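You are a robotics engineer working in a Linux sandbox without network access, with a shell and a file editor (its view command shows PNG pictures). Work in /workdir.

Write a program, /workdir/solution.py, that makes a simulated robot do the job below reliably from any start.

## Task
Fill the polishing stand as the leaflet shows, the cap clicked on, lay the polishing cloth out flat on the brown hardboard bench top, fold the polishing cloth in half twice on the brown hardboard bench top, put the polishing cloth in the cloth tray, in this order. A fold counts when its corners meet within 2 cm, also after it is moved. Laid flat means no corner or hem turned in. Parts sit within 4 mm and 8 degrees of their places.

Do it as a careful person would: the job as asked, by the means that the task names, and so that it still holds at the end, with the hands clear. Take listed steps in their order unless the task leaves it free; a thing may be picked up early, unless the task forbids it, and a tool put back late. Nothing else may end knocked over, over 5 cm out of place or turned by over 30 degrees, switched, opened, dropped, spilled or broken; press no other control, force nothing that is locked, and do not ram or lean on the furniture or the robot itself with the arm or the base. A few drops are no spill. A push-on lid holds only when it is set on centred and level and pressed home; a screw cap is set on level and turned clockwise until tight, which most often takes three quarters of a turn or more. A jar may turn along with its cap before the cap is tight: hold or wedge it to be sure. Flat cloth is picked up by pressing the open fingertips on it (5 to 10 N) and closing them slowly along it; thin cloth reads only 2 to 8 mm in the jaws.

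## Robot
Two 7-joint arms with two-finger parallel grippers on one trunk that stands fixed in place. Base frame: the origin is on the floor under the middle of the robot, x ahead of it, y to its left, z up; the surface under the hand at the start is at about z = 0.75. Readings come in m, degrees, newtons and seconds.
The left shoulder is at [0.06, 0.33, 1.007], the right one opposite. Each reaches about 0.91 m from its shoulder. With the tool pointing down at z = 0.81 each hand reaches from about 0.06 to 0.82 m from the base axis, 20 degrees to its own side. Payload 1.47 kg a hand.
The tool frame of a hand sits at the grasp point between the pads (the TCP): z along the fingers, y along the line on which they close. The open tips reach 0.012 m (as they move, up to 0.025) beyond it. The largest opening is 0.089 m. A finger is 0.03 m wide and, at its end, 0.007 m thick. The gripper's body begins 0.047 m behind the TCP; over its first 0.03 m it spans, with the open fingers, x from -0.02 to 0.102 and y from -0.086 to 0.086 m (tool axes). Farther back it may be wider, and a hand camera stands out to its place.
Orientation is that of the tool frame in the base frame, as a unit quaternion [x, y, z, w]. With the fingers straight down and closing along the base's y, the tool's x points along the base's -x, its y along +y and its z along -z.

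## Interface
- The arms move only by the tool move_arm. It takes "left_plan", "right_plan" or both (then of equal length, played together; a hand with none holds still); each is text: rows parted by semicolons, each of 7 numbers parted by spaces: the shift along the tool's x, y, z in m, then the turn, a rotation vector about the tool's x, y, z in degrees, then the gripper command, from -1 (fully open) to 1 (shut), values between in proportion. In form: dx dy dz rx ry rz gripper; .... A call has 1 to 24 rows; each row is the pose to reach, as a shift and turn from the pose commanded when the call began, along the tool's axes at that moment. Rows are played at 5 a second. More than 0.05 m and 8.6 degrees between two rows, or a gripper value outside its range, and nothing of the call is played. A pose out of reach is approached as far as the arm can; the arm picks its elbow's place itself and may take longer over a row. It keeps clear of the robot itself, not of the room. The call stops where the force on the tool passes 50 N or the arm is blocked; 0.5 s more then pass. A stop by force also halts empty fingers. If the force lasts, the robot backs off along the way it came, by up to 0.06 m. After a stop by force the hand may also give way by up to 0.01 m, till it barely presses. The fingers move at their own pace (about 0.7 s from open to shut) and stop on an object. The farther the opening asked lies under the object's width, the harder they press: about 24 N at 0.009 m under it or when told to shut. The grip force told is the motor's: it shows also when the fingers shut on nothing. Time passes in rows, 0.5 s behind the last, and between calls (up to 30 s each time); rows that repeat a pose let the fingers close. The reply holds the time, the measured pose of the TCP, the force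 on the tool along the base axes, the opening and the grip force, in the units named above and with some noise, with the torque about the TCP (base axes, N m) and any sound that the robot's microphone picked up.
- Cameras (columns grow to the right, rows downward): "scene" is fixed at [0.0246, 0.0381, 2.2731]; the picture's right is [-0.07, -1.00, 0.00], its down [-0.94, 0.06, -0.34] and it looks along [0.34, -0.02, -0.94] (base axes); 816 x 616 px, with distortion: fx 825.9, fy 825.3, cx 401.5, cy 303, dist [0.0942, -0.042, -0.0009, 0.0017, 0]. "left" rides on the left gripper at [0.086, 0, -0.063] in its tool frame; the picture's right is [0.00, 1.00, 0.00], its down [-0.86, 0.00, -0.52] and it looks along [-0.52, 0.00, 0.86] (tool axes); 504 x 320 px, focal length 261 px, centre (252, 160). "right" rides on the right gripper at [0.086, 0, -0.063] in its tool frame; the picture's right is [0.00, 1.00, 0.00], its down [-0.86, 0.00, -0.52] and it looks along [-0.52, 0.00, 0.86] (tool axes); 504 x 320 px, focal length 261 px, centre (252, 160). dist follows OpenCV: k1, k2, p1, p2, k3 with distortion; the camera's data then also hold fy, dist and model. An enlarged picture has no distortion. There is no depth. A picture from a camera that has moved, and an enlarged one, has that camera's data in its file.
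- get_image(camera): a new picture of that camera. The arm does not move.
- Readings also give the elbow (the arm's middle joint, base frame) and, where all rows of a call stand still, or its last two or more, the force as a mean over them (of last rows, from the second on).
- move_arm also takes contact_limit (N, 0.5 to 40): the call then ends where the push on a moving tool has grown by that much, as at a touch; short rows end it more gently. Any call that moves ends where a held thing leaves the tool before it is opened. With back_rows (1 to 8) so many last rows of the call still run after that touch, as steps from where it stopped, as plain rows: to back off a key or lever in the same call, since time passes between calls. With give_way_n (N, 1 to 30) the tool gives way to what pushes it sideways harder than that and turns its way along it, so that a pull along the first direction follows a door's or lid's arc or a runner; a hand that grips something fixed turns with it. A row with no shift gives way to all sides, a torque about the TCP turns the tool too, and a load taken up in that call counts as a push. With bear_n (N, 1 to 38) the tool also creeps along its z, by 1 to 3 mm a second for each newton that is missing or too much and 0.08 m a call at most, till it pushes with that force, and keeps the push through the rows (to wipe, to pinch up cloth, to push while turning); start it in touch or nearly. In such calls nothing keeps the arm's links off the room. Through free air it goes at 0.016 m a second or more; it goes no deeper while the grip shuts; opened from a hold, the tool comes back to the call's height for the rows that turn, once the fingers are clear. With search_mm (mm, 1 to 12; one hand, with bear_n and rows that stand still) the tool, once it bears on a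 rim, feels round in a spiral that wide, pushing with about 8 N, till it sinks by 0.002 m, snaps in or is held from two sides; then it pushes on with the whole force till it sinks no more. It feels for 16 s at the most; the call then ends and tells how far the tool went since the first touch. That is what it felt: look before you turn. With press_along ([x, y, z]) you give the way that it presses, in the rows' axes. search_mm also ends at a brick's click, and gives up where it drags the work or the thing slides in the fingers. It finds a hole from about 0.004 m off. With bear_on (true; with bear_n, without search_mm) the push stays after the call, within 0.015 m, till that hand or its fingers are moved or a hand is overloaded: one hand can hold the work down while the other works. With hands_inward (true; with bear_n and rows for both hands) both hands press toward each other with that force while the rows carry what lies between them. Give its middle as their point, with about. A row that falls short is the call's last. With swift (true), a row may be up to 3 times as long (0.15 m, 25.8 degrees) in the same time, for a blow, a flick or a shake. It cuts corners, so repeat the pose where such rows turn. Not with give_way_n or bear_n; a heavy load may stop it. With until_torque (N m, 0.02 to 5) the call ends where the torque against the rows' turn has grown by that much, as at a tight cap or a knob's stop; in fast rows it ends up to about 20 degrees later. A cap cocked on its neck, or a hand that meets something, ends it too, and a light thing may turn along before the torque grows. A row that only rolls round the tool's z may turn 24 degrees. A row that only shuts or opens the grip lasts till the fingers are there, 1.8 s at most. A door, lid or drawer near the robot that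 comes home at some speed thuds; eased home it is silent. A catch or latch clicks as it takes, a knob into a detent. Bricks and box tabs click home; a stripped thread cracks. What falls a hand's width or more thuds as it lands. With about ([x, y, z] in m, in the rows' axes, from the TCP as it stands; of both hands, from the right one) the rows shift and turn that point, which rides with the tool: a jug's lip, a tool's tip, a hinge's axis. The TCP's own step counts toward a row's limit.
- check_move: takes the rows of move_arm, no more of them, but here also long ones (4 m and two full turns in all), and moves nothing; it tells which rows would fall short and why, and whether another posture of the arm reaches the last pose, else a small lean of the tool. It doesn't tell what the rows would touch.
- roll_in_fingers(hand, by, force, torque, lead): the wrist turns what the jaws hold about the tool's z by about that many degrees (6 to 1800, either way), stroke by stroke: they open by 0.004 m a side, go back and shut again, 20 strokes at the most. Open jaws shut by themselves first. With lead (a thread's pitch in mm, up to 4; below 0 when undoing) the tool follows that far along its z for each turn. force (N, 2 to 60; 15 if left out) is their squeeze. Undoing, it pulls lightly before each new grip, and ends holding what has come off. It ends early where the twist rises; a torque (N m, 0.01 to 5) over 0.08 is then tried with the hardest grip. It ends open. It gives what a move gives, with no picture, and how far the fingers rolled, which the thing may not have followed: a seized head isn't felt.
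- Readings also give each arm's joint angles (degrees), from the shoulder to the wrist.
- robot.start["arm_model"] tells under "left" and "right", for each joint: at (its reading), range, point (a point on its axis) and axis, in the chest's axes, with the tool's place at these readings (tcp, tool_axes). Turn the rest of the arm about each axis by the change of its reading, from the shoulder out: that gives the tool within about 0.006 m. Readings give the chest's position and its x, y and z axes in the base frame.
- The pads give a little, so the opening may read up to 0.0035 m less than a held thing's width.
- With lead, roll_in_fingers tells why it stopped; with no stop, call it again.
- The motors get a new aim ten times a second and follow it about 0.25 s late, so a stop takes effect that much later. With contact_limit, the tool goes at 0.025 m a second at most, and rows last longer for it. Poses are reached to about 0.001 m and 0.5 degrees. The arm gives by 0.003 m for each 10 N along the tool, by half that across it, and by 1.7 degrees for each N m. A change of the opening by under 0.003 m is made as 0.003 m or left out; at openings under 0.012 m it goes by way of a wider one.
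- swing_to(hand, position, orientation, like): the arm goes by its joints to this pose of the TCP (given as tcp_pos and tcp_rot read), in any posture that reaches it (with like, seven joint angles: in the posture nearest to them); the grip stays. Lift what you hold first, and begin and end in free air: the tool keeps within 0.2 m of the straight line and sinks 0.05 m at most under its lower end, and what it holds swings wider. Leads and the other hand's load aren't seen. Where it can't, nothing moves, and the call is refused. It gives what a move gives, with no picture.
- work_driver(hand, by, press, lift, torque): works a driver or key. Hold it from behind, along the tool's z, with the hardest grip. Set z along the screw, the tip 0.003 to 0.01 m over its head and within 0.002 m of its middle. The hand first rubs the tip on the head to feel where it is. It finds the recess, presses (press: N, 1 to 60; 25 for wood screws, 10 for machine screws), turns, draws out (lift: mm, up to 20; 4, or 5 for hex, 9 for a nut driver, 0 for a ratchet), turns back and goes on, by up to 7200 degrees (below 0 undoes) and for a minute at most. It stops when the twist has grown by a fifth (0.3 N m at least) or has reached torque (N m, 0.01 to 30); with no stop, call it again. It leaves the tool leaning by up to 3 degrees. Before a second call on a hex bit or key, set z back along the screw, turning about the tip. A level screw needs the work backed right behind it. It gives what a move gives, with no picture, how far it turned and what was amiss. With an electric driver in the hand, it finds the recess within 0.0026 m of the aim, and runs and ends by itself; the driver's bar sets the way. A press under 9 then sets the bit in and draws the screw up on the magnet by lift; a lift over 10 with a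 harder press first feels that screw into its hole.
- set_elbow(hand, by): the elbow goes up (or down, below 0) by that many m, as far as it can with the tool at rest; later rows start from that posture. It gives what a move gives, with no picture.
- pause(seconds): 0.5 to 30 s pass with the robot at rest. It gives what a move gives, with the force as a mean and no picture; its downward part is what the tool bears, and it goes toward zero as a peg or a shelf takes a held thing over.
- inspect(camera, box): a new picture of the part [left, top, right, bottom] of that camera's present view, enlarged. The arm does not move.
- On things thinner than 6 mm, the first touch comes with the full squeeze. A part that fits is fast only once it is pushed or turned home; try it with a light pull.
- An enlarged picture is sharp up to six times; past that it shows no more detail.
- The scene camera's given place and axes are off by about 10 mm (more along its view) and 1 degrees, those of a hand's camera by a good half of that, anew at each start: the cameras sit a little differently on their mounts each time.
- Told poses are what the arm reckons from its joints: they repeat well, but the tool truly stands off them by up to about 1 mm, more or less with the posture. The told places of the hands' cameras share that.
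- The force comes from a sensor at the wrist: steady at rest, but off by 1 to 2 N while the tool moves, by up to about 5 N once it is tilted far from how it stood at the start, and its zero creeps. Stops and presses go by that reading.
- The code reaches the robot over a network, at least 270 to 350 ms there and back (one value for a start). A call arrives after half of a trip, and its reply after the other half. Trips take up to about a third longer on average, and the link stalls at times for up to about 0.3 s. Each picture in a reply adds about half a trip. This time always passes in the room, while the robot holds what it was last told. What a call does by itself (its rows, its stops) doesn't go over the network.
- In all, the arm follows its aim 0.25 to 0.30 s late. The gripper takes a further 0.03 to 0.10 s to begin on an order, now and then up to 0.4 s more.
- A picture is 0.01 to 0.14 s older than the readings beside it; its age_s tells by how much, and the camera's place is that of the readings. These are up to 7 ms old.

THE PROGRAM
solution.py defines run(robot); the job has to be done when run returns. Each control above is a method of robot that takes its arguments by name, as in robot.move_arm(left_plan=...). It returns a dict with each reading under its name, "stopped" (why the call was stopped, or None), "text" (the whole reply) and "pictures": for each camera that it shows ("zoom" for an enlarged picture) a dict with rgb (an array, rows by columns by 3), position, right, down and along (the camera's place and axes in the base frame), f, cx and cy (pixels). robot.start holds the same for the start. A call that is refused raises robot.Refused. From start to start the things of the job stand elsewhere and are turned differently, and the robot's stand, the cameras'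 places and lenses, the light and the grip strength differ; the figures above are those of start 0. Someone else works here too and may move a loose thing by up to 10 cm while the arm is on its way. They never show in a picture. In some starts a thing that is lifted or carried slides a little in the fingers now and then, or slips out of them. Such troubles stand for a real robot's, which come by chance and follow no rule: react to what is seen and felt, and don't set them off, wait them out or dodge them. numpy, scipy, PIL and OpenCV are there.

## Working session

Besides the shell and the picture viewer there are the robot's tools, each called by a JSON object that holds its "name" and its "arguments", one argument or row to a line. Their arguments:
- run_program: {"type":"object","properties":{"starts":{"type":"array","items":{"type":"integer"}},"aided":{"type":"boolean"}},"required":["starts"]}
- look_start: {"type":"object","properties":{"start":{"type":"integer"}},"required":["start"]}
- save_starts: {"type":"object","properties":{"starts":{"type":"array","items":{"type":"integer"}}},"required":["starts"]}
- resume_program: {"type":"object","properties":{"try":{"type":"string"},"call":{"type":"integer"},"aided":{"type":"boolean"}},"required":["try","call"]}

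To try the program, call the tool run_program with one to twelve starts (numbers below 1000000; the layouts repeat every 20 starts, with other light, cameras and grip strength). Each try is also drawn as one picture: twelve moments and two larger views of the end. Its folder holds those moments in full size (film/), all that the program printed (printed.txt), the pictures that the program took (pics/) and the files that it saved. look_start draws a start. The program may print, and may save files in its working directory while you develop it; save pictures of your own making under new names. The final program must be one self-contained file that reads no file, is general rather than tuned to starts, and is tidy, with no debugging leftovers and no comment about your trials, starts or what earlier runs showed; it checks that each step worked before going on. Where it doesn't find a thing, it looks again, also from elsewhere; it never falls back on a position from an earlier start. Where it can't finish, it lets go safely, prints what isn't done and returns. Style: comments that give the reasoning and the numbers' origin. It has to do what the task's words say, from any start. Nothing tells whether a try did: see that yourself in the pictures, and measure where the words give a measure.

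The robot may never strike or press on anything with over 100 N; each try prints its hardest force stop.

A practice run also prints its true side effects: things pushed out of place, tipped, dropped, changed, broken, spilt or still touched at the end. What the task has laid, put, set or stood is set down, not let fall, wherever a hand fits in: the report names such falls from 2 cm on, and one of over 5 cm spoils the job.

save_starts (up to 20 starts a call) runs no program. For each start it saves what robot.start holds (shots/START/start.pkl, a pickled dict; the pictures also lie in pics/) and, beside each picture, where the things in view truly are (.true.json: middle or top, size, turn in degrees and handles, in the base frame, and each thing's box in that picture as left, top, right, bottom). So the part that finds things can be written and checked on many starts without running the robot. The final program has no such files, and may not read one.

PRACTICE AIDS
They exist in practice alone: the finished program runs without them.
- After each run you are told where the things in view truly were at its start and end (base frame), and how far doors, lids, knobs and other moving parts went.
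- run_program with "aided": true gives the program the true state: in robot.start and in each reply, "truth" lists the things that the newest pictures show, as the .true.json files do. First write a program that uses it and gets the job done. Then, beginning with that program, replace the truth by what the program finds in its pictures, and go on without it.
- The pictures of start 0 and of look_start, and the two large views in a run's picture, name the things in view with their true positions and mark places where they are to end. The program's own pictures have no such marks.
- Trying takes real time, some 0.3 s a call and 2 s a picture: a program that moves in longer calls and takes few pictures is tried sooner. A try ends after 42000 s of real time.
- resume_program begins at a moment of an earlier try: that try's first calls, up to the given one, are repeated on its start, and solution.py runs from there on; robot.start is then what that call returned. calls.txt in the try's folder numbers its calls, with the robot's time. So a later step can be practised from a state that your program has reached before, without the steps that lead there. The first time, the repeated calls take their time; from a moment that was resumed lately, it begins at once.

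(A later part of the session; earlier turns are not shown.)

```bash
cd /workdir && cat src/60_hands.py
```

```text
# ----------------------------------------------------------------------------
# Two hands on the cloth
# ----------------------------------------------------------------------------

PRESS = 7.0             # N on the open fingertips for a pinch: the middle of what the task advises
SLIDE = 3.0             # N on shut fingertips to slide the cloth: it clings to them far more than to the bench
ONE_LAYER = 0.0012      # a pinch of one layer reads 2 to 3 mm, an empty one 0
TWO_LAYERS = 0.0042     # and one of two layers 5 to 7 mm
CROSSING = 0.14         # fingertips over the bench on the way: above the capped bottle
POISED = 0.075          # and before they go down: above a heap of cloth

# A hem is pinched from its edge: the outer finger comes down on the bench just beyond it and pushes it
# against the inner one, which pins the cloth. All layers then stand up between them as one low ridge.
HEM_OPENING = 0.05
BEYOND_HEM = 0.003
HEM_INSET = 0.01        # from the corner to the finger's middle; a corner that sticks out would be creased
RIDGE = 0.042           # the length of cloth that such a ridge takes up
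PITCHES = (0, 3, -3, 7, -7, 12, -12, 18, -18)
# A hem that has been turned over is let go on the move: way, height over the cloth and opening. The
# trailing finger stays while the grip opens, then pushes the ridge over and strokes it flat.
LEAVE = [(0.015, 0.006, 0.03), (0.035, 0.004, None), (0.07, 0.0025, None)]


class Stance:
    """Both hands' places as figures that can be blended without the hands crossing.

    middle: between the fingertips; height: their lowest edge's over the bench;
    angle: the turn of the line from right to left, 0 when they are side by side;
    half: half their distance; yaws, pitches and rolls: of the left and the right tool, the yaws not wrapped.
    """

    def __init__(self, middle, height, angle, half, yaws, pitches=(0.0, 0.0), rolls=(0.0, 0.0)):
        self.middle, self.height, self.angle, self.half = np.array(middle, float), height, angle, half
        self.yaws, self.pitches, self.rolls = np.array([yaws, pitches, rolls], float)

    @classmethod
    def on(cls, left, right, *turns):
        return cls((left + right) / 2, 0.0, wrap(heading(left - right) - 90), np.linalg.norm(left - right) / 2,
                   *turns or [(0.0, 0.0)])

    def but(self, **changes):
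        return Stance(**{**vars(self), **changes})

    def toward(self, other, share):
        return Stance(**{name: value + share * (vars(other)[name] - value) for name, value in vars(self).items()})

    @property
    def spots(self):
        return [self.middle + side * self.half * direction(self.angle + 90) for side in (1, -1)]


def blended(stances, count=4):
    return [a.toward(b, (k + 1) / count) for a, b in zip(stances, stances[1:]) for k in range(count)]


class Hands:
    """The moves that all work on the cloth is made of."""

    def __init__(self, rig, bench, obstacles):
        self.rig, self.bench, self.z = rig, bench, bench.z
        self.arms = rig.arms
        self.obstacles = obstacles

    def poses(self, stance, opening=0.0):
        heights = self.z + stance.height + FINGER_HALF * np.abs(np.sin(np.radians(stance.pitches)))
        return {arm: arm.leaning(at(xy, z), tool(*turns), opening) for arm, xy, z, *turns in
                zip(self.arms, stance.spots, heights, stance.yaws, stance.pitches, stance.rolls)}

    def room(self, p, R, opening):
        return clearance(hand_boxes(opening), p, R, self.obstacles)

    def pitches_for(self, arm, xy, yaw, opening):
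        """The pitches with which a hand can press both fingertips on a spot, the least first.

        Only pitch keeps the two tips level, so no other lean will do for a pinch.
        """
        across = direction(yaw + 90) * (opening / 2 + 0.007)
        if abs(yaw - arm.azimuth(xy)) > 150 or self.bench.margin([xy + across, xy - across]) < 0.004:
            return
        for pitch in PITCHES:
            R = tool(yaw, pitch)
            p = at(xy, self.z) - tip_reach(opening) * R[:, 2]
            if min(self.room(p, R, opening), self.room(p + 0.03 * UP, R, opening)) > 0.006 and arm.bends(p, R):
                yield pitch

    def hem_grips(self, hems, inwards, layers, choices):
        """Stances that pinch at two places, with their costs; `inwards` point from each hem into the cloth.

        Each hand has its camera toward either end of the hem. Its outer finger
        is lower by the thickness of the layers that the inner one stands on.
        """
        angle, hands = Stance.on(*hems).angle, []
        for arm, hem, other, inward in zip(self.arms, hems, hems[::-1], inwards):
            xy, grips = hem + inward * (HEM_OPENING / 2 - BEYOND_HEM), []
            for yaw in angle + wrap(heading(inward) - angle, 180) + np.array([90, -90]):
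                # The camera stands out by 0.105 m and the other hand's wrist by 0.055 m.
                if 0.06 < direction(yaw) @ (other - hem) <= math.dist(hem, other) < 0.15:
                    continue
                roll = math.degrees(layers * THICKNESS / (HEM_OPENING + 0.007)) * np.sign(inward @ direction(yaw + 90))
                grips += [(abs(pitch) / 15 + abs(yaw - arm.azimuth(xy)) / 300, xy, yaw, pitch, roll)
                          for pitch in itertools.islice(self.pitches_for(arm, xy, yaw, HEM_OPENING), choices)]
            hands.append(grips)
        for left, right in itertools.product(*hands):
            costs, spots, *turns = zip(left, right)
            yield sum(costs), Stance.on(*spots, *turns)

    def allows(self, stances, opening=0.0):
        """Whether the hands can take these stances, clear of each other and of all that stands about."""
        if any(abs(yaw - arm.azimuth(xy)) > 152 for stance in stances
               for arm, xy, yaw in zip(self.arms, stance.spots, stance.yaws)):
            return False
        for stance in stances:
            poses = self.poses(stance, opening)
            left, right = [arm.spheres(p, R, opening) for arm, (p, R) in poses.items()]
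            if left is None or right is None or any(self.room(p, R, opening) < 0.004 for p, R in poses.values()):
                return False
            if (spatial.distance.cdist(left[:, :3], right[:, :3]) - left[:, 3:] - right[:, 3]).min() < 0.012:
                return False
        return True

    def approach(self, grip):
        """The way from side by side to just over a grip; the hands turn before they close in."""
        wide = grip.but(height=CROSSING, half=max(grip.half, 0.13))
        return blended([Stance(grip.middle, 0.25, 0.0, 0.15, (0, 0)), wide], 3) + [
            grip.but(height=CROSSING - 0.02), grip.but(height=POISED)]

    def can_take(self, grip, opening=0.0):
        return self.allows([grip] + self.approach(grip)[::-1], opening)

    def glide(self, stances, step=0.03, opening=None):
        ways = [self.poses(stance, opening or 0.0) for stance in stances]
        return self.rig.follow({arm: [(*poses[arm], opening) for poses in ways] for arm in self.arms}, step, onward=True)

    def shift(self, moves, step=0.015, **options):
        """Move {arm: [(shift, opening), ...]} from where the hands are, without turning."""
        return self.rig.follow({arm: [(arm.p + shift, None, opening) for shift, opening in way]
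                                for arm, way in moves.items()}, step, onward=True, **options)

    def land(self, spots, force):
        """Bring the fingertips down on {arm: xy} and let them bear; False if they meet something hard first."""
        moves = {}
        for arm, xy in spots.items():
            sink = lowest(finger_boxes(arm.width), arm.p, arm.R) - self.z - 0.012
            # The last 0.01 m go along the fingers.
            moves[arm] = [(at(xy - arm.tip[:2] + 0.01 * arm.R[:2, 2] / arm.R[2, 2], -sink), None)]
        stop = self.shift(moves, 0.01)
        if stop or any(np.linalg.norm(arm.force) > 12 for arm in spots):
            log("   no landing", stop, *[arm.force for arm in spots])  #D
            return False
        self.rig.stay(spots, 6, onward=True, bear_n=force)
        return True

    def slide(self, stances, step=0.014):
        """Move bearing fingertips through stances; where a hand leans, its lowest edge keeps its height."""
        fingers, ways = finger_boxes(0.0), [self.poses(stance) for stance in stances]
        paths = {}
        for arm in self.arms:
            level = lowest(fingers, arm.p, arm.R)
            paths[arm] = [(at(p, level - lowest(fingers, at(p, 0), R)), R, None) for p, R in (way[arm] for way in ways)]
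        return self.rig.follow(paths, step, onward=True, bear_n=SLIDE)

    def pinch(self, spots, inwards):
        """Press the open fingertips on {arm: xy} and close them slowly, the one toward `inwards` staying where it is."""
        if self.land(spots, PRESS):
            log("   landed", *["%s h %.1f F %.0f" % (a.name[0], 1000 * (a.tip[2] - self.z), a.force[2]) for a in spots])  #D
            self.rig.follow({arm: [(arm.p + at(inwards[arm], 0) * (arm.grip - opening) / 2, None, opening)
                                   for opening in [*np.linspace(arm.grip, 0, 8)[1:], 0, 0]] for arm in spots},
                            onward=True, bear_n=PRESS)
            log("   pinch", *["%s w %.1f" % (a.name[0], a.width * 1000) for a in spots])  #D

    def take(self, spots, inwards, shifts, least=(ONE_LAYER, ONE_LAYER)):
        """Pinch with both hands; one that holds too little tries again, shifted inward. Returns those that fail."""
        failed = self.arms
        for shift in shifts:
            if shift:
                self.shift({arm: [(0.002 * UP, 0.02), (0.03 * UP, HEM_OPENING)] for arm in failed})
            self.pinch({arm: spots[arm] + shift * inwards[arm] for arm in failed}, inwards)
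            failed = [arm for arm, width in zip(self.arms, least) if arm.grip > 0 or arm.width < width]
            if not failed:
                break
        return failed

    def hold(self):
        return all(arm.width > ONE_LAYER for arm in self.arms)

    def leave(self, toward, layers):
        """Let go of a hem that lies turned over, the top one of so many layers."""
        moves, opening = {}, LEAVE[0][2]
        for arm in self.arms:
            level = lowest(finger_boxes(opening), arm.p, arm.R) - self.z - layers * THICKNESS
            most = next((far for far in np.arange(LEAVE[-1][0], 0, -0.005)
                         if self.room(arm.p + at(far * toward, -level), arm.R, opening) > 0.004), 0.0)
            moves[arm] = [(at(min(far, most) * toward, height - level), opening) for far, height, opening in LEAVE]
        self.shift(moves, 0.01)
        self.withdraw(self.arms)

    def withdraw(self, arms, opening=None):
        """Open, if asked to, and draw the fingers out upward."""
        if opening is not None and any(arm.grip < opening - 0.003 for arm in arms):
            self.shift({arm: [(0.003 * UP, (arm.grip + opening) / 2)] + [(0.004 * UP, opening)] * 2 for arm in arms})
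        paths = {}
        for arm in arms:
            back = arm.p - 0.03 * arm.R[:, 2]
            paths[arm] = [(back, None, None), (arm.drawn_in(back + 0.05 * UP, arm.R), None, None)]
        self.rig.follow(paths, 0.02, onward=True)

    def stretch(self, most):
        """Draw the hands apart until the cloth between them is taut; returns half their distance."""
        left, right = self.arms
        apart = unit(at(left.p - right.p, 0))
        for _ in range(4):
            gap, pull = np.linalg.norm(left.tip - right.tip), (right.force - left.force) @ apart / 2
            # The wrists' force readings are good to about a newton.
            if gap > most - 0.002 or pull > 1.25:
                break
            self.shift({left: [(apart * (most - gap) / 2, None)], right: [(apart * (gap - most) / 2, None)]},
                       0.004, contact_limit=1.5)
        gap, pull = np.linalg.norm(left.tip - right.tip), (right.force - left.force) @ apart / 2
        log("   taut at %.0f pull %.1f w %.1f %.1f" % (1000 * gap, pull, 1000 * left.width, 1000 * right.width))  #D
        # Each newton of pull has stretched cloth and arms by about a millimetre.
        return (gap - 0.001 * max(pull, 0)) / 2
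```

```bash
cd /workdir && cat src/50_outline.py
```

```text
# ----------------------------------------------------------------------------
# The cloth as the cameras see it
# ----------------------------------------------------------------------------

SIDE = 0.312            # of the square cloth's outline when it lies flat, m
THICKNESS = 0.002


class Corner:
    """A pointed place of the outline.

    `before` and `after` are the directions of the two edges away from it, going
    anticlockwise; `flaw` tells how unlike a true corner of the cloth it is, and
    `way` how far round the outline it lies.
    """

    def __init__(self, xy, before, after, flaw, way):
        self.xy, self.before, self.after, self.flaw, self.way = xy, before, after, flaw, way
        self.inward = unit(before + after)


class Outline:
    """The cloth's footprint: what all views agree to be yellow at the bench's level."""

    def __init__(self, views, chart, z):
        self.chart, self.views = chart, views
        points = chart.points(z + THICKNESS)
        seen = sum(view.sample(view.clear, points) for view in views)
        other = sum(view.sample((1 - view.mask("yellow")) * view.clear, points) for view in views)
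        yellow = ((seen > 0.9) & (other < 0.5 * np.maximum(1, seen - 1))).astype(np.uint8)
        yellow = cv2.morphologyEx(yellow, cv2.MORPH_CLOSE, np.ones((3, 3), np.uint8))
        contours, _ = cv2.findContours(yellow, cv2.RETR_EXTERNAL, cv2.CHAIN_APPROX_NONE)
        contour = max(contours, key=cv2.contourArea, default=np.zeros((1, 1, 2), np.int32))
        self.area = cv2.contourArea(contour) * chart.cell ** 2
        self.share = self.area / SIDE ** 2
        self.mask = cv2.drawContours(np.zeros_like(yellow), [contour], -1, 1, -1)
        self.points = chart.place(contour[:, 0])
        if cv2.contourArea(self.points.astype(np.float32), True) < 0:
            self.points = self.points[::-1]
        self.length = cv2.arcLength(contour, True) * chart.cell
        self.middle = chart.low + np.array(ndimage.center_of_mass(self.mask)) * chart.cell
        self.whole = bool(np.all(seen[cv2.dilate(self.mask, np.ones((5, 5), np.uint8)) > 0] > 0.9))

    @cached_property
    def corners(self):
        """The places where two straight edges meet at about a right angle, anticlockwise."""
        way = np.r_[0, np.cumsum(np.linalg.norm(np.diff(self.points, axis=0), axis=1))]
        points = np.array([np.interp(np.arange(0, way[-1], 0.002), way, axis) for axis in self.points.T]).T
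        found = []
        for k in range(len(points)):
            sides = [points[(k + sense * np.arange(3, 19)) % len(points)] for sense in (-1, 1)]
            lines = [np.linalg.svd(side - side.mean(axis=0))[2][0] for side in sides]
            before, after = [line * np.sign(line @ (side[-1] - side[0])) for line, side in zip(lines, sides)]
            angle, xy, flaw = wrap(heading(before) - heading(after)), points[k], 99.0
            if 20 < angle < 140:
                s = np.linalg.solve(np.c_[before, -after], sides[1].mean(axis=0) - sides[0].mean(axis=0))[0]
                point = sides[0].mean(axis=0) + s * before
                bent = sum(np.std((side - point) @ left_of(line)) for side, line in zip(sides, lines))
                blunt = np.linalg.norm(point - xy)
                xy, flaw = point if blunt < 0.005 else xy, abs(angle - 88) / 25 + bent / 0.002 + blunt / 0.004
            found.append(Corner(xy, before, after, flaw, 0.002 * k))
        least = ndimage.minimum_filter1d([corner.flaw for corner in found], 21, mode="wrap")
        return [corner for corner, best in zip(found, least) if corner.flaw == best < 99]

    @cached_property
    def quad(self):
        """The four corners that span the largest area, anticlockwise."""
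        hull = cv2.approxPolyDP(cv2.convexHull((1000 * self.points).astype(np.float32)), 1.5, True)[:, 0] / 1000
        fours = hull[list(itertools.combinations(range(len(hull)), 4))] if len(hull) > 3 else self.box[None]
        a, b = fours[:, 2] - fours[:, 0], fours[:, 3] - fours[:, 1]
        areas = a[:, 0] * b[:, 1] - a[:, 1] * b[:, 0]
        best = np.abs(areas).argmax()
        quad = fours[best][::1 if areas[best] > 0 else -1].astype(float)
        # The picture blunts a corner; where its edges meet is truer.
        return np.array([next((corner.xy for corner in self.corners if np.linalg.norm(corner.xy - xy) < 0.006), xy)
                         for xy in quad])

    @property
    def sides(self):
        return np.linalg.norm(self.quad - np.roll(self.quad, -1, axis=0), axis=1)

    @property
    def diagonals(self):
        return np.linalg.norm(self.quad[:2] - self.quad[2:], axis=1)

    @property
    def waviness(self):
        """How far the outline strays from the straight lines between its four corners."""
        quad = (1000 * self.quad).astype(np.float32)
        return max(abs(cv2.pointPolygonTest(quad, (float(x), float(y)), True)) for x, y in 1000 * self.points[::3]) / 1000

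    @cached_property
    def box(self):
        """The corners of the least rectangle round the outline."""
        return cv2.boxPoints(cv2.minAreaRect((1000 * self.points).astype(np.float32))).astype(float) / 1000

    def axes(self, near):
        """Middle of that rectangle, its axis nearest to a direction, and its size along and across that."""
        u, v = sorted((self.box[1] - self.box[0], self.box[2] - self.box[1]), key=lambda e: -abs(unit(e) @ near))
        return self.box.mean(axis=0), unit(u) * np.sign(u @ near), np.linalg.norm(u), np.linalg.norm(v)

    def depth(self, xy):
        """How far inside the outline a place lies; below zero outside."""
        return cv2.pointPolygonTest((1000 * self.points).astype(np.float32), (1000.0 * xy[0], 1000.0 * xy[1]), True) / 1000

    def gap(self, apex):
        """How far the cloth stays from a corner of its box; 0 if it has a sharp corner there."""
        tip = max(self.points, key=lambda xy: xy @ (apex - self.box.mean(axis=0)))
        sharp = any(corner.flaw < 2.0 and np.linalg.norm(corner.xy - tip) < 0.007 for corner in self.corners)
        gap = -self.depth(apex)
        # The picture's blur and a slight curl blunt a corner by up to 8 mm.
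        return 0.0 if sharp or gap < 0.008 else gap

    def is_flat(self, slack=0.012):
        """A corner turned in by as little as 15 mm bends the outline by 20; a pleat takes area and length.

        `slack` is how much a side may fall short. The weave may lie a little skew.
        """
        return (self.whole and self.share > 0.99 and self.waviness < 0.011
                and SIDE - slack < self.sides.min() and self.sides.max() < SIDE + 0.014
                and np.abs(self.diagonals - math.sqrt(2) * SIDE).max() < 0.02)

    def is_folded(self, times):
        """Whether the outline is the half or the quarter of the square that folds with meeting corners give."""
        short, long = sorted(self.axes(X)[2:])
        return (self.whole and abs(self.share * 2 ** times - 1.03) < 0.09
                and short < 0.172 and long < (0.335 if times == 1 else 0.178))

    def extent(self, origin, toward, width, percentile=50):
        """How far the cloth reaches from a point on it, measured over some width."""
        ahead, aside = (self.points - origin) @ toward, (self.points - origin) @ left_of(toward)
        ahead = ahead[(ahead > 0) & (np.abs(aside) < width / 2)]
        return np.percentile(ahead, percentile) if len(ahead) else 0.0

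    def hem_near(self, corner, along, inward, inset):
        """Where a finger that comes from outside meets the hem that runs `along` from a corner."""
        inside = corner + inset * along + 0.02 * inward
        return inside - inward * np.clip(self.extent(inside, -inward, 2 * FINGER_HALF, 90), 0.01, 0.03)

    def differs(self, view, xy, z):
        """The shares of the cloth and of the bare bench round a place that a new view shows otherwise."""
        offsets = np.stack(np.mgrid[-0.06:0.061:0.003, -0.06:0.061:0.003], -1)
        points = np.dstack([xy + offsets, np.full(offsets.shape[:2], z + THICKNESS)])
        was, now = self.chart.lookup(self.mask, points[..., :2]) > 0.5, view.sample(view.mask("yellow"), points) > 0.5
        seen = view.sees(points)
        return (seen & was & ~now).sum() / max(seen.sum(), 1), (seen & ~was & now).sum() / max(seen.sum(), 1)
```

```bash
cd /workdir && cat src/70_cloth.py src/72_flatten.py
```

```text
# ----------------------------------------------------------------------------
# The cloth's place of work
# ----------------------------------------------------------------------------

# Camera x, y from the stand's, yaw and pitch for looking over the right arm's side.
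TRAY_SURVEY = [(0.42, -0.35, 60, 25), (0.50, -0.45, 95, 10), (0.56, -0.45, 15, 38), (0.47, -0.60, 0, 27),
               (0.54, -0.75, -25, 38), (0.50, -0.75, -70, 10)]


class Workplace:
    """The free part of the bench between the stand and the tray, and the cloth on it."""

    def __init__(self, rig, bench, stand, standing):
        self.rig, self.bench, self.z = rig, bench, bench.z
        self.left, self.right = rig.arms
        self.stand, self.standing = stand, standing
        self.hands = Hands(rig, bench, standing)
        self.tray = self.fixtures = self.site = None

    def begin(self):
        """Calibrate the right camera, find the tray and choose where to work."""
        self.rig.park(self.left)
        self.search_tray()
        self.choose_site()

    def search_tray(self):
        for turned in (0, 15, -15):
            views = self.rig.views_from(self.right, [
                camera_pose([x, self.stand.T[1, 3] + y, self.z + SURVEY_HEIGHT - 0.04 * (k % 2)], yaw + turned, pitch)
                for k, (x, y, yaw, pitch) in enumerate(TRAY_SURVEY)], self.z + 0.25)
            mount, _, agreed = fit_mount(views, self.z, 0.0003)
            log("right mount", mount, agreed)  #D
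            if agreed >= 30:
                self.right.mount = mount
            for view in views:
                view.correct(self.right.mount)
            self.bench.add(views)
            if self.find_tray(views):
                return
        raise Trouble("the tray was not found")

    def look_at_tray(self):
        """Find the tray anew, as it may have been moved; returns the outline of the cloth in or near it."""
        self.rig.park(self.left)
        for _ in range(2):
            centre = self.tray.T[:2, 3]
            views = self.rig.views_from(self.right, [
                camera_pose(at(centre + side * 0.06 * Y - 0.02 * X, self.z + 0.4), 0, 27) for side in (1, -1)], self.z + 0.2)
            if self.find_tray(views):
                break
            self.search_tray()
        return Outline(views, Chart(centre - 0.42, centre + 0.42, 0.001), self.z + TRAY_FLOOR)

    def beyond_tray(self, points):
        """How far places lie outside the tray's floor; below zero inside."""
        return np.abs((points - self.tray.T[:2, 3]) @ self.tray.T[:2, :2]).max(axis=-1) - (TRAY_HALF - 0.004)

    def find_tray(self, views):
        beside = self.bench.chart.points(0)[..., 1] < self.stand.T[1, 3] - 0.3
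        T, rating = find_fixture(TRAY, [view.besides("yellow") for view in views],
                                 self.bench.chart, self.z, self.bench.top * beside)
        log("tray", T[:2, 3], heading(T[:, 0]), rating)  #D
        if rating > 0.25:
            self.tray = Thing(TRAY, T)
            walls = [polyline(rectangle([0, 0], half, half, z), 0.004)[0]
                     for half in (TRAY_HALF, TRAY_HALF - 0.004) for z in np.linspace(0.002, TRAY_TOP, 6)]
            walls = moved(T, np.concatenate(walls))
            self.hands.obstacles = np.concatenate([self.standing, walls])
            self.fixtures = spatial.cKDTree(np.concatenate([self.stand.cloud, walls])[:, :2])
        return rating > 0.25

    def choose_site(self):
        """The middle of the square in which the flat cloth has the most room and is best within reach."""
        things = [self.stand.cloud[::5], self.tray.cloud[::20], self.bench.leaflet[self.bench.leaflet[:, 2] < self.z + 0.02]]

        def merit(xy):
            corners = rectangle(xy, SIDE / 2, SIDE / 2, 0)[:, :2]
            reach = [np.linalg.norm(corner - arm.shoulder) for corner, arm in
                     zip(corners, (self.right, self.right, self.left, self.left))]
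            stand, tray, leaflet = [np.abs(points[:, :2] - xy).max(axis=1).min() - SIDE / 2 for points in things]
            margins = np.array([self.bench.margin(corners) - 0.015, stand - 0.005, tray, leaflet + 0.01,
                                min(reach) - 0.19, 0.77 - max(reach)])
            return -np.exp(-margins / 0.015).sum()

        middle = self.stand.T[:2, 3] + [-0.09, -0.335]
        self.site = max((middle + offset for offset in itertools.product(np.arange(-0.05, 0.06, 0.01),
                                                                         np.arange(-0.06, 0.06, 0.005))), key=merit)
        log("site", self.site, self.site - middle, merit(self.site))  #D

    @property
    def edge(self):
        """The x of the bench's front edge."""
        return next(x for x in np.arange(self.site[0], 0, -0.002) if self.bench.margin([x, self.site[1]]) < 0.002)

    def look(self):
        """The cloth's outline from both hands' cameras; they move if it is not all in view."""
        centre = self.site
        for arm in self.rig.arms:
            self.rig.unwind(arm)
        for aside in (None, (0, 0), (0, -0.15), (0, 0.15), (0.1, 0), (0, 0)):
            self.rig.travel({arm: (*camera_pose(at(centre + side * 0.14 * Y, self.z + 0.45), 0, 24), OPEN)
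                             for arm, side in ((self.left, 1), (self.right, -1))}, self.z + CROSSING + 0.03, ROW_STEP)
            outline = Outline([self.rig.look(arm) for arm in self.rig.arms],
                              Chart(centre - 0.42, centre + 0.42, 0.001), self.z)
            found = outline.area > 0.08 * SIDE ** 2
            if found and (outline.whole or aside is not None):
                return outline
            centre = np.clip(outline.middle, self.site - 0.15, self.site + 0.15) if found else self.site + (aside or 0)
        raise Trouble("the cloth was not found")

    def in_place(self, outline, spots):
        """Whether the cloth still lies under the hands as it was seen; someone may have moved it."""
        arm = max(spots, key=lambda arm: arm is self.right)
        lost, gained = outline.differs(self.rig.look(arm), spots[arm], self.z)
        log("   differs %.2f %.2f" % (lost, gained))  #D
        return lost < 0.15

    def poise(self, outline, stance, opening):
        """Go over a stance; returns {arm: xy} to come down on, or nothing if the cloth is not there."""
        spots = dict(zip(self.rig.arms, stance.spots))
        stop = self.hands.glide(self.hands.approach(stance), 0.04, opening)
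        log("   poised", stop) if stop else None  #D
        return spots if not stop and self.in_place(outline, spots) else {}

    def run_up(self, last, toward, longest):
        """How far behind the hands' last stance hanging cloth can come down on the bare bench."""
        hem = np.linspace(*last.but(half=last.half + 0.03).spots, 20)
        for far in np.arange(longest, 0, -0.005):
            line = hem - far * toward
            if self.bench.margin(line) > 0.01 and self.fixtures.query(line)[0].min() > 0.005:
                return far
        return 0.0

    def align(self, outline, side, goal, spot):
        """Bring the folded cloth to a spot, with the side that faces about `side` toward `goal`.

        Returns its outline and that side's direction then.
        """
        for _ in range(4):
            middle, side, _, _ = outline.axes(side)
            by = wrap(heading(goal) - heading(side))
            if abs(by) < 10 and np.linalg.norm(middle - spot) < 0.02:
                break
            side = goal if self.swivel(outline, by, spot) else side
            outline = self.look()
        return outline, side

    def swivel(self, outline, by, spot):
        """Turn the cloth under one hand's open fingertips and slide it to a spot; False if it was not there."""
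        rig, hands, start = self.rig, self.hands, outline.box.mean(axis=0)
        radius = np.linalg.norm(outline.points - start, axis=1).max()
        # It turns where its corners pass the stand and the tray and stay on the bench.
        pivot = max((self.site + offset for offset in itertools.product(np.arange(-0.06, 0.065, 0.01), repeat=2)),
                    key=lambda xy: min(self.fixtures.query(xy)[0], self.bench.margin(xy) + 0.01, radius + 0.015)
                    - 0.05 * np.linalg.norm(xy - self.site))
        arm = min(rig.arms, key=lambda arm: np.linalg.norm(self.site - arm.shoulder))
        short = min(outline.box[1] - outline.box[0], outline.box[2] - outline.box[1], key=np.linalg.norm)
        easy = arm.azimuth(start) - by / 2
        yaw = easy + wrap(heading(short) - easy, 180)
        rig.park(rig.other(arm))
        rig.travel({arm: (at(start, self.z + POISED), tool(yaw), OPEN)}, self.z + CROSSING)
        landed = self.in_place(outline, {arm: start}) and hands.land({arm: start}, 2 * SLIDE)
        if landed:
            way = [(pivot, 0), (pivot, by), (spot, by)]
            stop = rig.follow({arm: [(at(xy, arm.p[2]), tool(yaw + turned), None) for xy, turned in way]}, 0.01,
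                              onward=True, bear_n=2 * SLIDE)
            log("   swivelled", arm.name, "%.0f" % by, pivot - self.site, stop, arm.force)  #D
        hands.withdraw([arm])
        return landed
# ----------------------------------------------------------------------------
# Laying the cloth out flat
# ----------------------------------------------------------------------------

# Fingertips behind their last place and over the bench while they lay hanging cloth down. Its
# low hem touches first and is dragged for some centimetres, which draws the sheet straight.
LAY_OPEN = [(0.345, 0.27), (0.28, 0.235), (0.16, 0.14), (0.04, 0.045), (0.0, 0.01)]
# The same from before the bench: the low hem hangs over its edge, which strokes it straight.
LAY_OVER_EDGE = [(0.345, 0.23), (0.28, 0.19), (0.16, 0.12), (0.04, 0.04), (0.0, 0.01)]
HANG = 0.31             # fingertips over the bench when the cloth hangs free from a hem
NEARLY_OPEN = 0.78      # from this share of its area on, what is amiss lies along the hems
SMALL_FLAP = 0.03       # the gap left by a turned corner that is too light to drop open when it hangs
ON_CLOTH = 0.02         # so much further in, both fingers stand on the cloth and take only its top layer


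class Spreader:
    """Opens the cloth by hanging it from two corners and laying it down; then brushes and pulls out what is left."""

    def __init__(self, place):
        self.place, self.hands, self.rig, self.z = place, place.hands, place.rig, place.z
        self.spoiled = []                  # corners that have been tried in vain

    def flatten(self):
        """Work on the cloth until it lies flat; returns its outline."""
        idle, best, brushed, pulls = 0, 0.0, [], 0
        for step in range(60):
            outline = self.place.look()
            # After much work, a lack of length that is too slight for a turned hem will do.
            if outline.is_flat(0.008 if step < 15 and pulls < 2 else 0.012):
                return outline
            if self.place.beyond_tray(outline.points).min() < -0.02:
                self.gather(outline)
                continue
            if outline.share > 0.93:
                flaps = [(apex, outline.gap(apex)) for apex in outline.box if outline.gap(apex)]
                fresh = [(apex, gap) for apex, gap in flaps if all(np.linalg.norm(apex - xy) > 0.1 for xy in brushed)]
                log("  gaps", [round(1000 * gap) for _, gap in flaps], len(fresh))  #D
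                if fresh and max(gap for _, gap in flaps) < SMALL_FLAP:
                    brushed += [apex for apex, _ in fresh]
                    if any([self.brush(outline, *flap) for flap in fresh]):
                        continue
                if not flaps and outline.share > 0.96 and pulls < 2 and self.pull(outline):
                    pulls += 1
                    continue
            # What has been tried stays in doubt until the cloth lies more open than before.
            if outline.share > min(best + 0.05, NEARLY_OPEN):
                idle, best, self.spoiled = 0, outline.share, self.spoiled[-2:] if outline.share < NEARLY_OPEN else []
            idle, brushed, pulls = idle + 1, [], 0
            if idle > 7:
                self.gather(outline)
                idle, best = 0, 0.0
            elif not self.spread(outline, idle > 1):
                self.place.swivel(outline, wrap(-heading(outline.axes(X)[1]), 90) if idle == 1 else 45, self.place.site)
        raise Trouble("the cloth does not lie flat")

    # Lifting

    def doubt(self, corner):
        return corner.flaw + 3.0 * sum(np.linalg.norm(corner.xy - xy) < 0.05 for xy in self.spoiled)

    def pairs(self, outline):
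        """Pairs of corners, anticlockwise, the likeliest ends of one hem first."""
        pairs = []
        for a, b in itertools.permutations(outline.corners, 2):
            chord, way = b.xy - a.xy, (b.way - a.way) % outline.length
            if 0.1 < np.linalg.norm(chord) < SIDE + 0.013 and way < 0.42:
                between = [c.flaw for c in outline.corners if 0.03 < (c.way - a.way) % outline.length < way - 0.03]
                cost = (self.doubt(a) + self.doubt(b) + 1.5 * (2 - (a.after - b.before) @ unit(chord))
                        + 2 * max(0.0, 2.5 - min(between, default=9)) + 20 * max(0.0, way - SIDE - 0.02)
                        + 20 * max(0.0, 0.2 - way))
                pairs.append((cost, a, b))
        return sorted(pairs, key=lambda pair: pair[0])

    def spread_plans(self, outline, stuck):
        """Ways to take two corners, with their costs; the cloth is then laid down toward `sense` times x.

        That always turns it over, as a ridge opens well only when it is pushed over from behind.
        A corner that looks true is taken from its edge, unless that has led nowhere.
        """
        for (cost, a, b), sense in itertools.product(self.pairs(outline)[:8], (1, -1)):
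            ends = [(a, a.after, left_of(a.after)), (b, b.before, -left_of(b.before))][::sense]
            hems = [outline.hem_near(corner.xy, along, inward, HEM_INSET) + inward * ON_CLOTH
                    * (stuck or corner.flaw > (3.0 if outline.share > NEARLY_OPEN else 1.6)) for corner, along, inward in ends]
            inwards, angle = [inward for *_, inward in ends], Stance.on(*hems).angle
            if abs(angle) < 110:
                # Turning far in the air tangles a heap.
                cost += (1.2 - outline.share) * abs(angle) / 35
                for effort, grip in self.hands.hem_grips(hems, inwards, 1, 3):
                    yield cost + effort, grip, inwards, sense

    def lays(self, grip, sense):
        """The stances that lift the cloth and those that lay it down, the better way first."""
        place = self.place
        last = Stance(place.site + sense * (SIDE / 2 - RIDGE) * X, 0.0, 0.0, SIDE / 2 - HEM_INSET,
                      90 * np.sign(grip.yaws - grip.angle))
        ways = [(last.middle[0] - place.edge + 0.02, LAY_OVER_EDGE)] if sense > 0 else []
        for start, way in ways + [(place.run_up(last, sense * X, LAY_OPEN[0][0]), LAY_OPEN)]:
            lay = [last.but(middle=last.middle - sense * (min(far, start) if k else start) * X, height=height)
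                   for k, (far, height) in enumerate(way)]
            hang = lay[0].but(height=HANG, half=grip.half)
            yield [grip.toward(hang, share).but(height=min(HANG, 0.08 + 0.4 * share)) for share in np.arange(1, 7) / 6], lay

    def spread(self, outline, stuck):
        """Lift the cloth by two corners and lay it down by dragging; False if no two can be taken."""
        hands, arms = self.hands, self.rig.arms
        plans = sorted(self.spread_plans(outline, stuck), key=lambda plan: plan[0])[:120]
        plan = next(((grip, inwards, sense, lift, lay) for _, grip, inwards, sense in plans if hands.can_take(grip, HEM_OPENING)
                     for lift, lay in self.lays(grip, sense) if hands.allows(lift + lay)), None)
        if not plan:
            log("  no way to spread")  #D
            return False
        grip, inwards, sense, lift, lay = plan
        log("  spread sense %d angle %.0f stuck %d edge %d" % (sense, grip.angle, stuck, lay[0].height < 0.25), grip.yaws, grip.pitches, *grip.spots, "deep", [round(1000 * outline.depth(xy)) for xy in grip.spots])  #D
        spots = self.place.poise(outline, grip, HEM_OPENING)
        failed = hands.take(spots, dict(zip(arms, inwards)), (0.0, 0.015)) if spots else arms
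        if not failed:
            hands.shift({arm: [(0.03 * UP, None), (0.07 * UP, None)] for arm in arms})
            failed = [arm for arm in arms if arm.width < ONE_LAYER]
            if failed:
                hands.shift({arm: [(-0.05 * UP, None)] for arm in arms})
        if failed:
            log("   failed", *[arm.name for arm in failed])  #D
            self.spoiled += [spots[arm] for arm in failed if spots]
            hands.withdraw(arms, 0.045)
            return True
        stop = hands.glide(lift)
        half = hands.stretch(2 * lay[0].half + 0.003) if hands.hold() else lay[0].half
        stop = hands.glide([stance.but(half=half) for stance in lay])
        log("   laid", stop, *[arm.width for arm in arms])  #D
        self.spoiled += [arm.tip[:2] + sense * 0.02 * X for arm in arms]
        hands.leave(sense * X, 1)
        return True

    def gather(self, outline):
        """Lift the cloth by one corner and trail it over the bench, which shakes out folds and bares others."""
        hands, place = self.hands, self.place
        options = []
        for corner, arm, side, deeper in itertools.product(outline.corners, self.rig.arms, (90, -90, 45, -45), (0, 0.03)):
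            xy, yaw = corner.xy + (0.047 + deeper) * corner.inward, heading(corner.inward) + side
            yaw = arm.azimuth(xy) + wrap(yaw - arm.azimuth(xy))
            options.append((self.doubt(corner) + (abs(side) < 90) + 75 * deeper + abs(yaw - arm.azimuth(xy)) / 300
                            + 2 * np.linalg.norm(xy - arm.shoulder), arm, xy, yaw))
        options += [(99, arm, outline.middle, yaw) for arm in self.rig.arms for yaw in (0, 45, -45, 90, -90)]
        for _, arm, xy, yaw in sorted(options, key=lambda option: option[0]):
            pitch = next(hands.pitches_for(arm, xy, yaw, 0.065), None)
            if pitch is not None:
                break
        else:
            raise Trouble("the cloth is out of reach")
        log("  gather", arm.name, xy, yaw, pitch)  #D
        self.rig.park(self.rig.other(arm))
        self.rig.travel({arm: (*arm.leaning(at(xy, self.z + POISED), tool(yaw, pitch), 0.065), 0.065)},
                        self.z + CROSSING + 0.02)
        self.spoiled.append(xy)
        if place.in_place(outline, {arm: xy}):
            hands.pinch({arm: xy}, {arm: np.zeros(2)})
        if arm.grip == 0 and arm.width > ONE_LAYER:
            site, end = place.site, place.site - 0.13 * X
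            way = [(xy, 0.1), ((xy + site) / 2, 0.3), (site + 0.1 * X, 0.44), (site + 0.12 * X, 0.33),
                   (site, 0.15), (end + 0.02 * X, 0.04), (end, 0.02)]
            self.rig.follow({arm: [(*arm.leaning(at(spot, self.z + height), tool(yaw * max(0, 1 - k / 2))), None)
                                   for k, (spot, height) in enumerate(way)]}, 0.03, onward=True)
            self.spoiled = [end]
        hands.withdraw([arm], 0.05)

    # Tidying

    def brush(self, outline, apex, gap):
        """Stroke outward over a blunt corner, just clear of one layer: that opens a flap which lies on top."""
        hands, out = self.hands, unit(apex - outline.box.mean(axis=0))
        # The flap's tip lies twice the gap from where it belongs.
        ends = [apex - (2 * gap + 0.02) * out, apex + 0.005 * out]
        options = [(np.linalg.norm(apex - arm.shoulder) + abs(twist) / 500, arm, arm.azimuth(apex) + twist)
                   for arm in self.rig.arms for side in (90, -90) for twist in [wrap(heading(out) + side - arm.azimuth(apex))]]
        for _, arm, yaw in sorted(options, key=lambda option: option[0]):
            pitches = set.intersection(*[set(hands.pitches_for(arm, xy, yaw, 0.0)) for xy in ends])
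            if pitches:
                break
        else:
            return False
        R = tool(yaw, min(pitches, key=abs))
        start, end = [at(xy - tip_reach(0.0) * R[:2, 2], self.z + THICKNESS + 0.0015 - lowest(finger_boxes(0.0), np.zeros(3), R))
                      for xy in ends]
        log("  brush", arm.name, apex, yaw, min(pitches, key=abs))  #D
        self.rig.park(self.rig.other(arm))
        self.rig.travel({arm: (start + 0.03 * UP, R, 0.0)}, self.z + CROSSING + 0.02)
        self.rig.follow({arm: [(start, None, None), (end, None, None)]}, 0.008, onward=True)
        hands.withdraw([arm])
        return True

    def pull(self, outline):
        """Press down the two corners that lie most too near each other, and slide them to where a flat square has them."""
        hands, quad, middle = self.hands, outline.quad, outline.quad.mean(axis=0)
        spin = heading(sum(spun(corner - middle, -90 * k) for k, corner in enumerate(quad)))
        goals = np.array([middle + (SIDE / math.sqrt(2) + 0.004) * direction(spin + 90 * k) for k in range(4)])
        # A short side means a pleat, while a short diagonal may be a mere skew; it counts half.
        lack = {(k - 1, k): SIDE - outline.sides[k - 1] for k in range(4)}
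        lack.update({(k, k + 2): (math.sqrt(2) * SIDE - outline.diagonals[k]) / 2 for k in range(2)})
        ends = sorted(max(lack, key=lack.get), key=lambda k: -quad[k][1])
        start = Stance.on(*[quad[k] + 0.03 * unit(middle - quad[k]) for k in ends])
        end = Stance.on(*[goals[k] + 0.03 * unit(middle - quad[k]) for k in ends])
        if self.place.bench.margin(start.spots + end.spots) < 0.02:
            return False
        for yaws in itertools.product((0, 45, -45, 90, -90), repeat=2):
            if hands.allows([end.but(yaws=yaws)]) and hands.can_take(start.but(yaws=yaws)):
                break
        else:
            return False
        log("  pull", *[(1000 * (goals[k] - quad[k])).round() for k in ends])  #D
        spots = self.place.poise(outline, start.but(yaws=yaws), 0.0)
        if spots and hands.land(spots, SLIDE):
            hands.slide([end.but(yaws=yaws)], 0.006)
        hands.withdraw(self.rig.arms)
        return True
```

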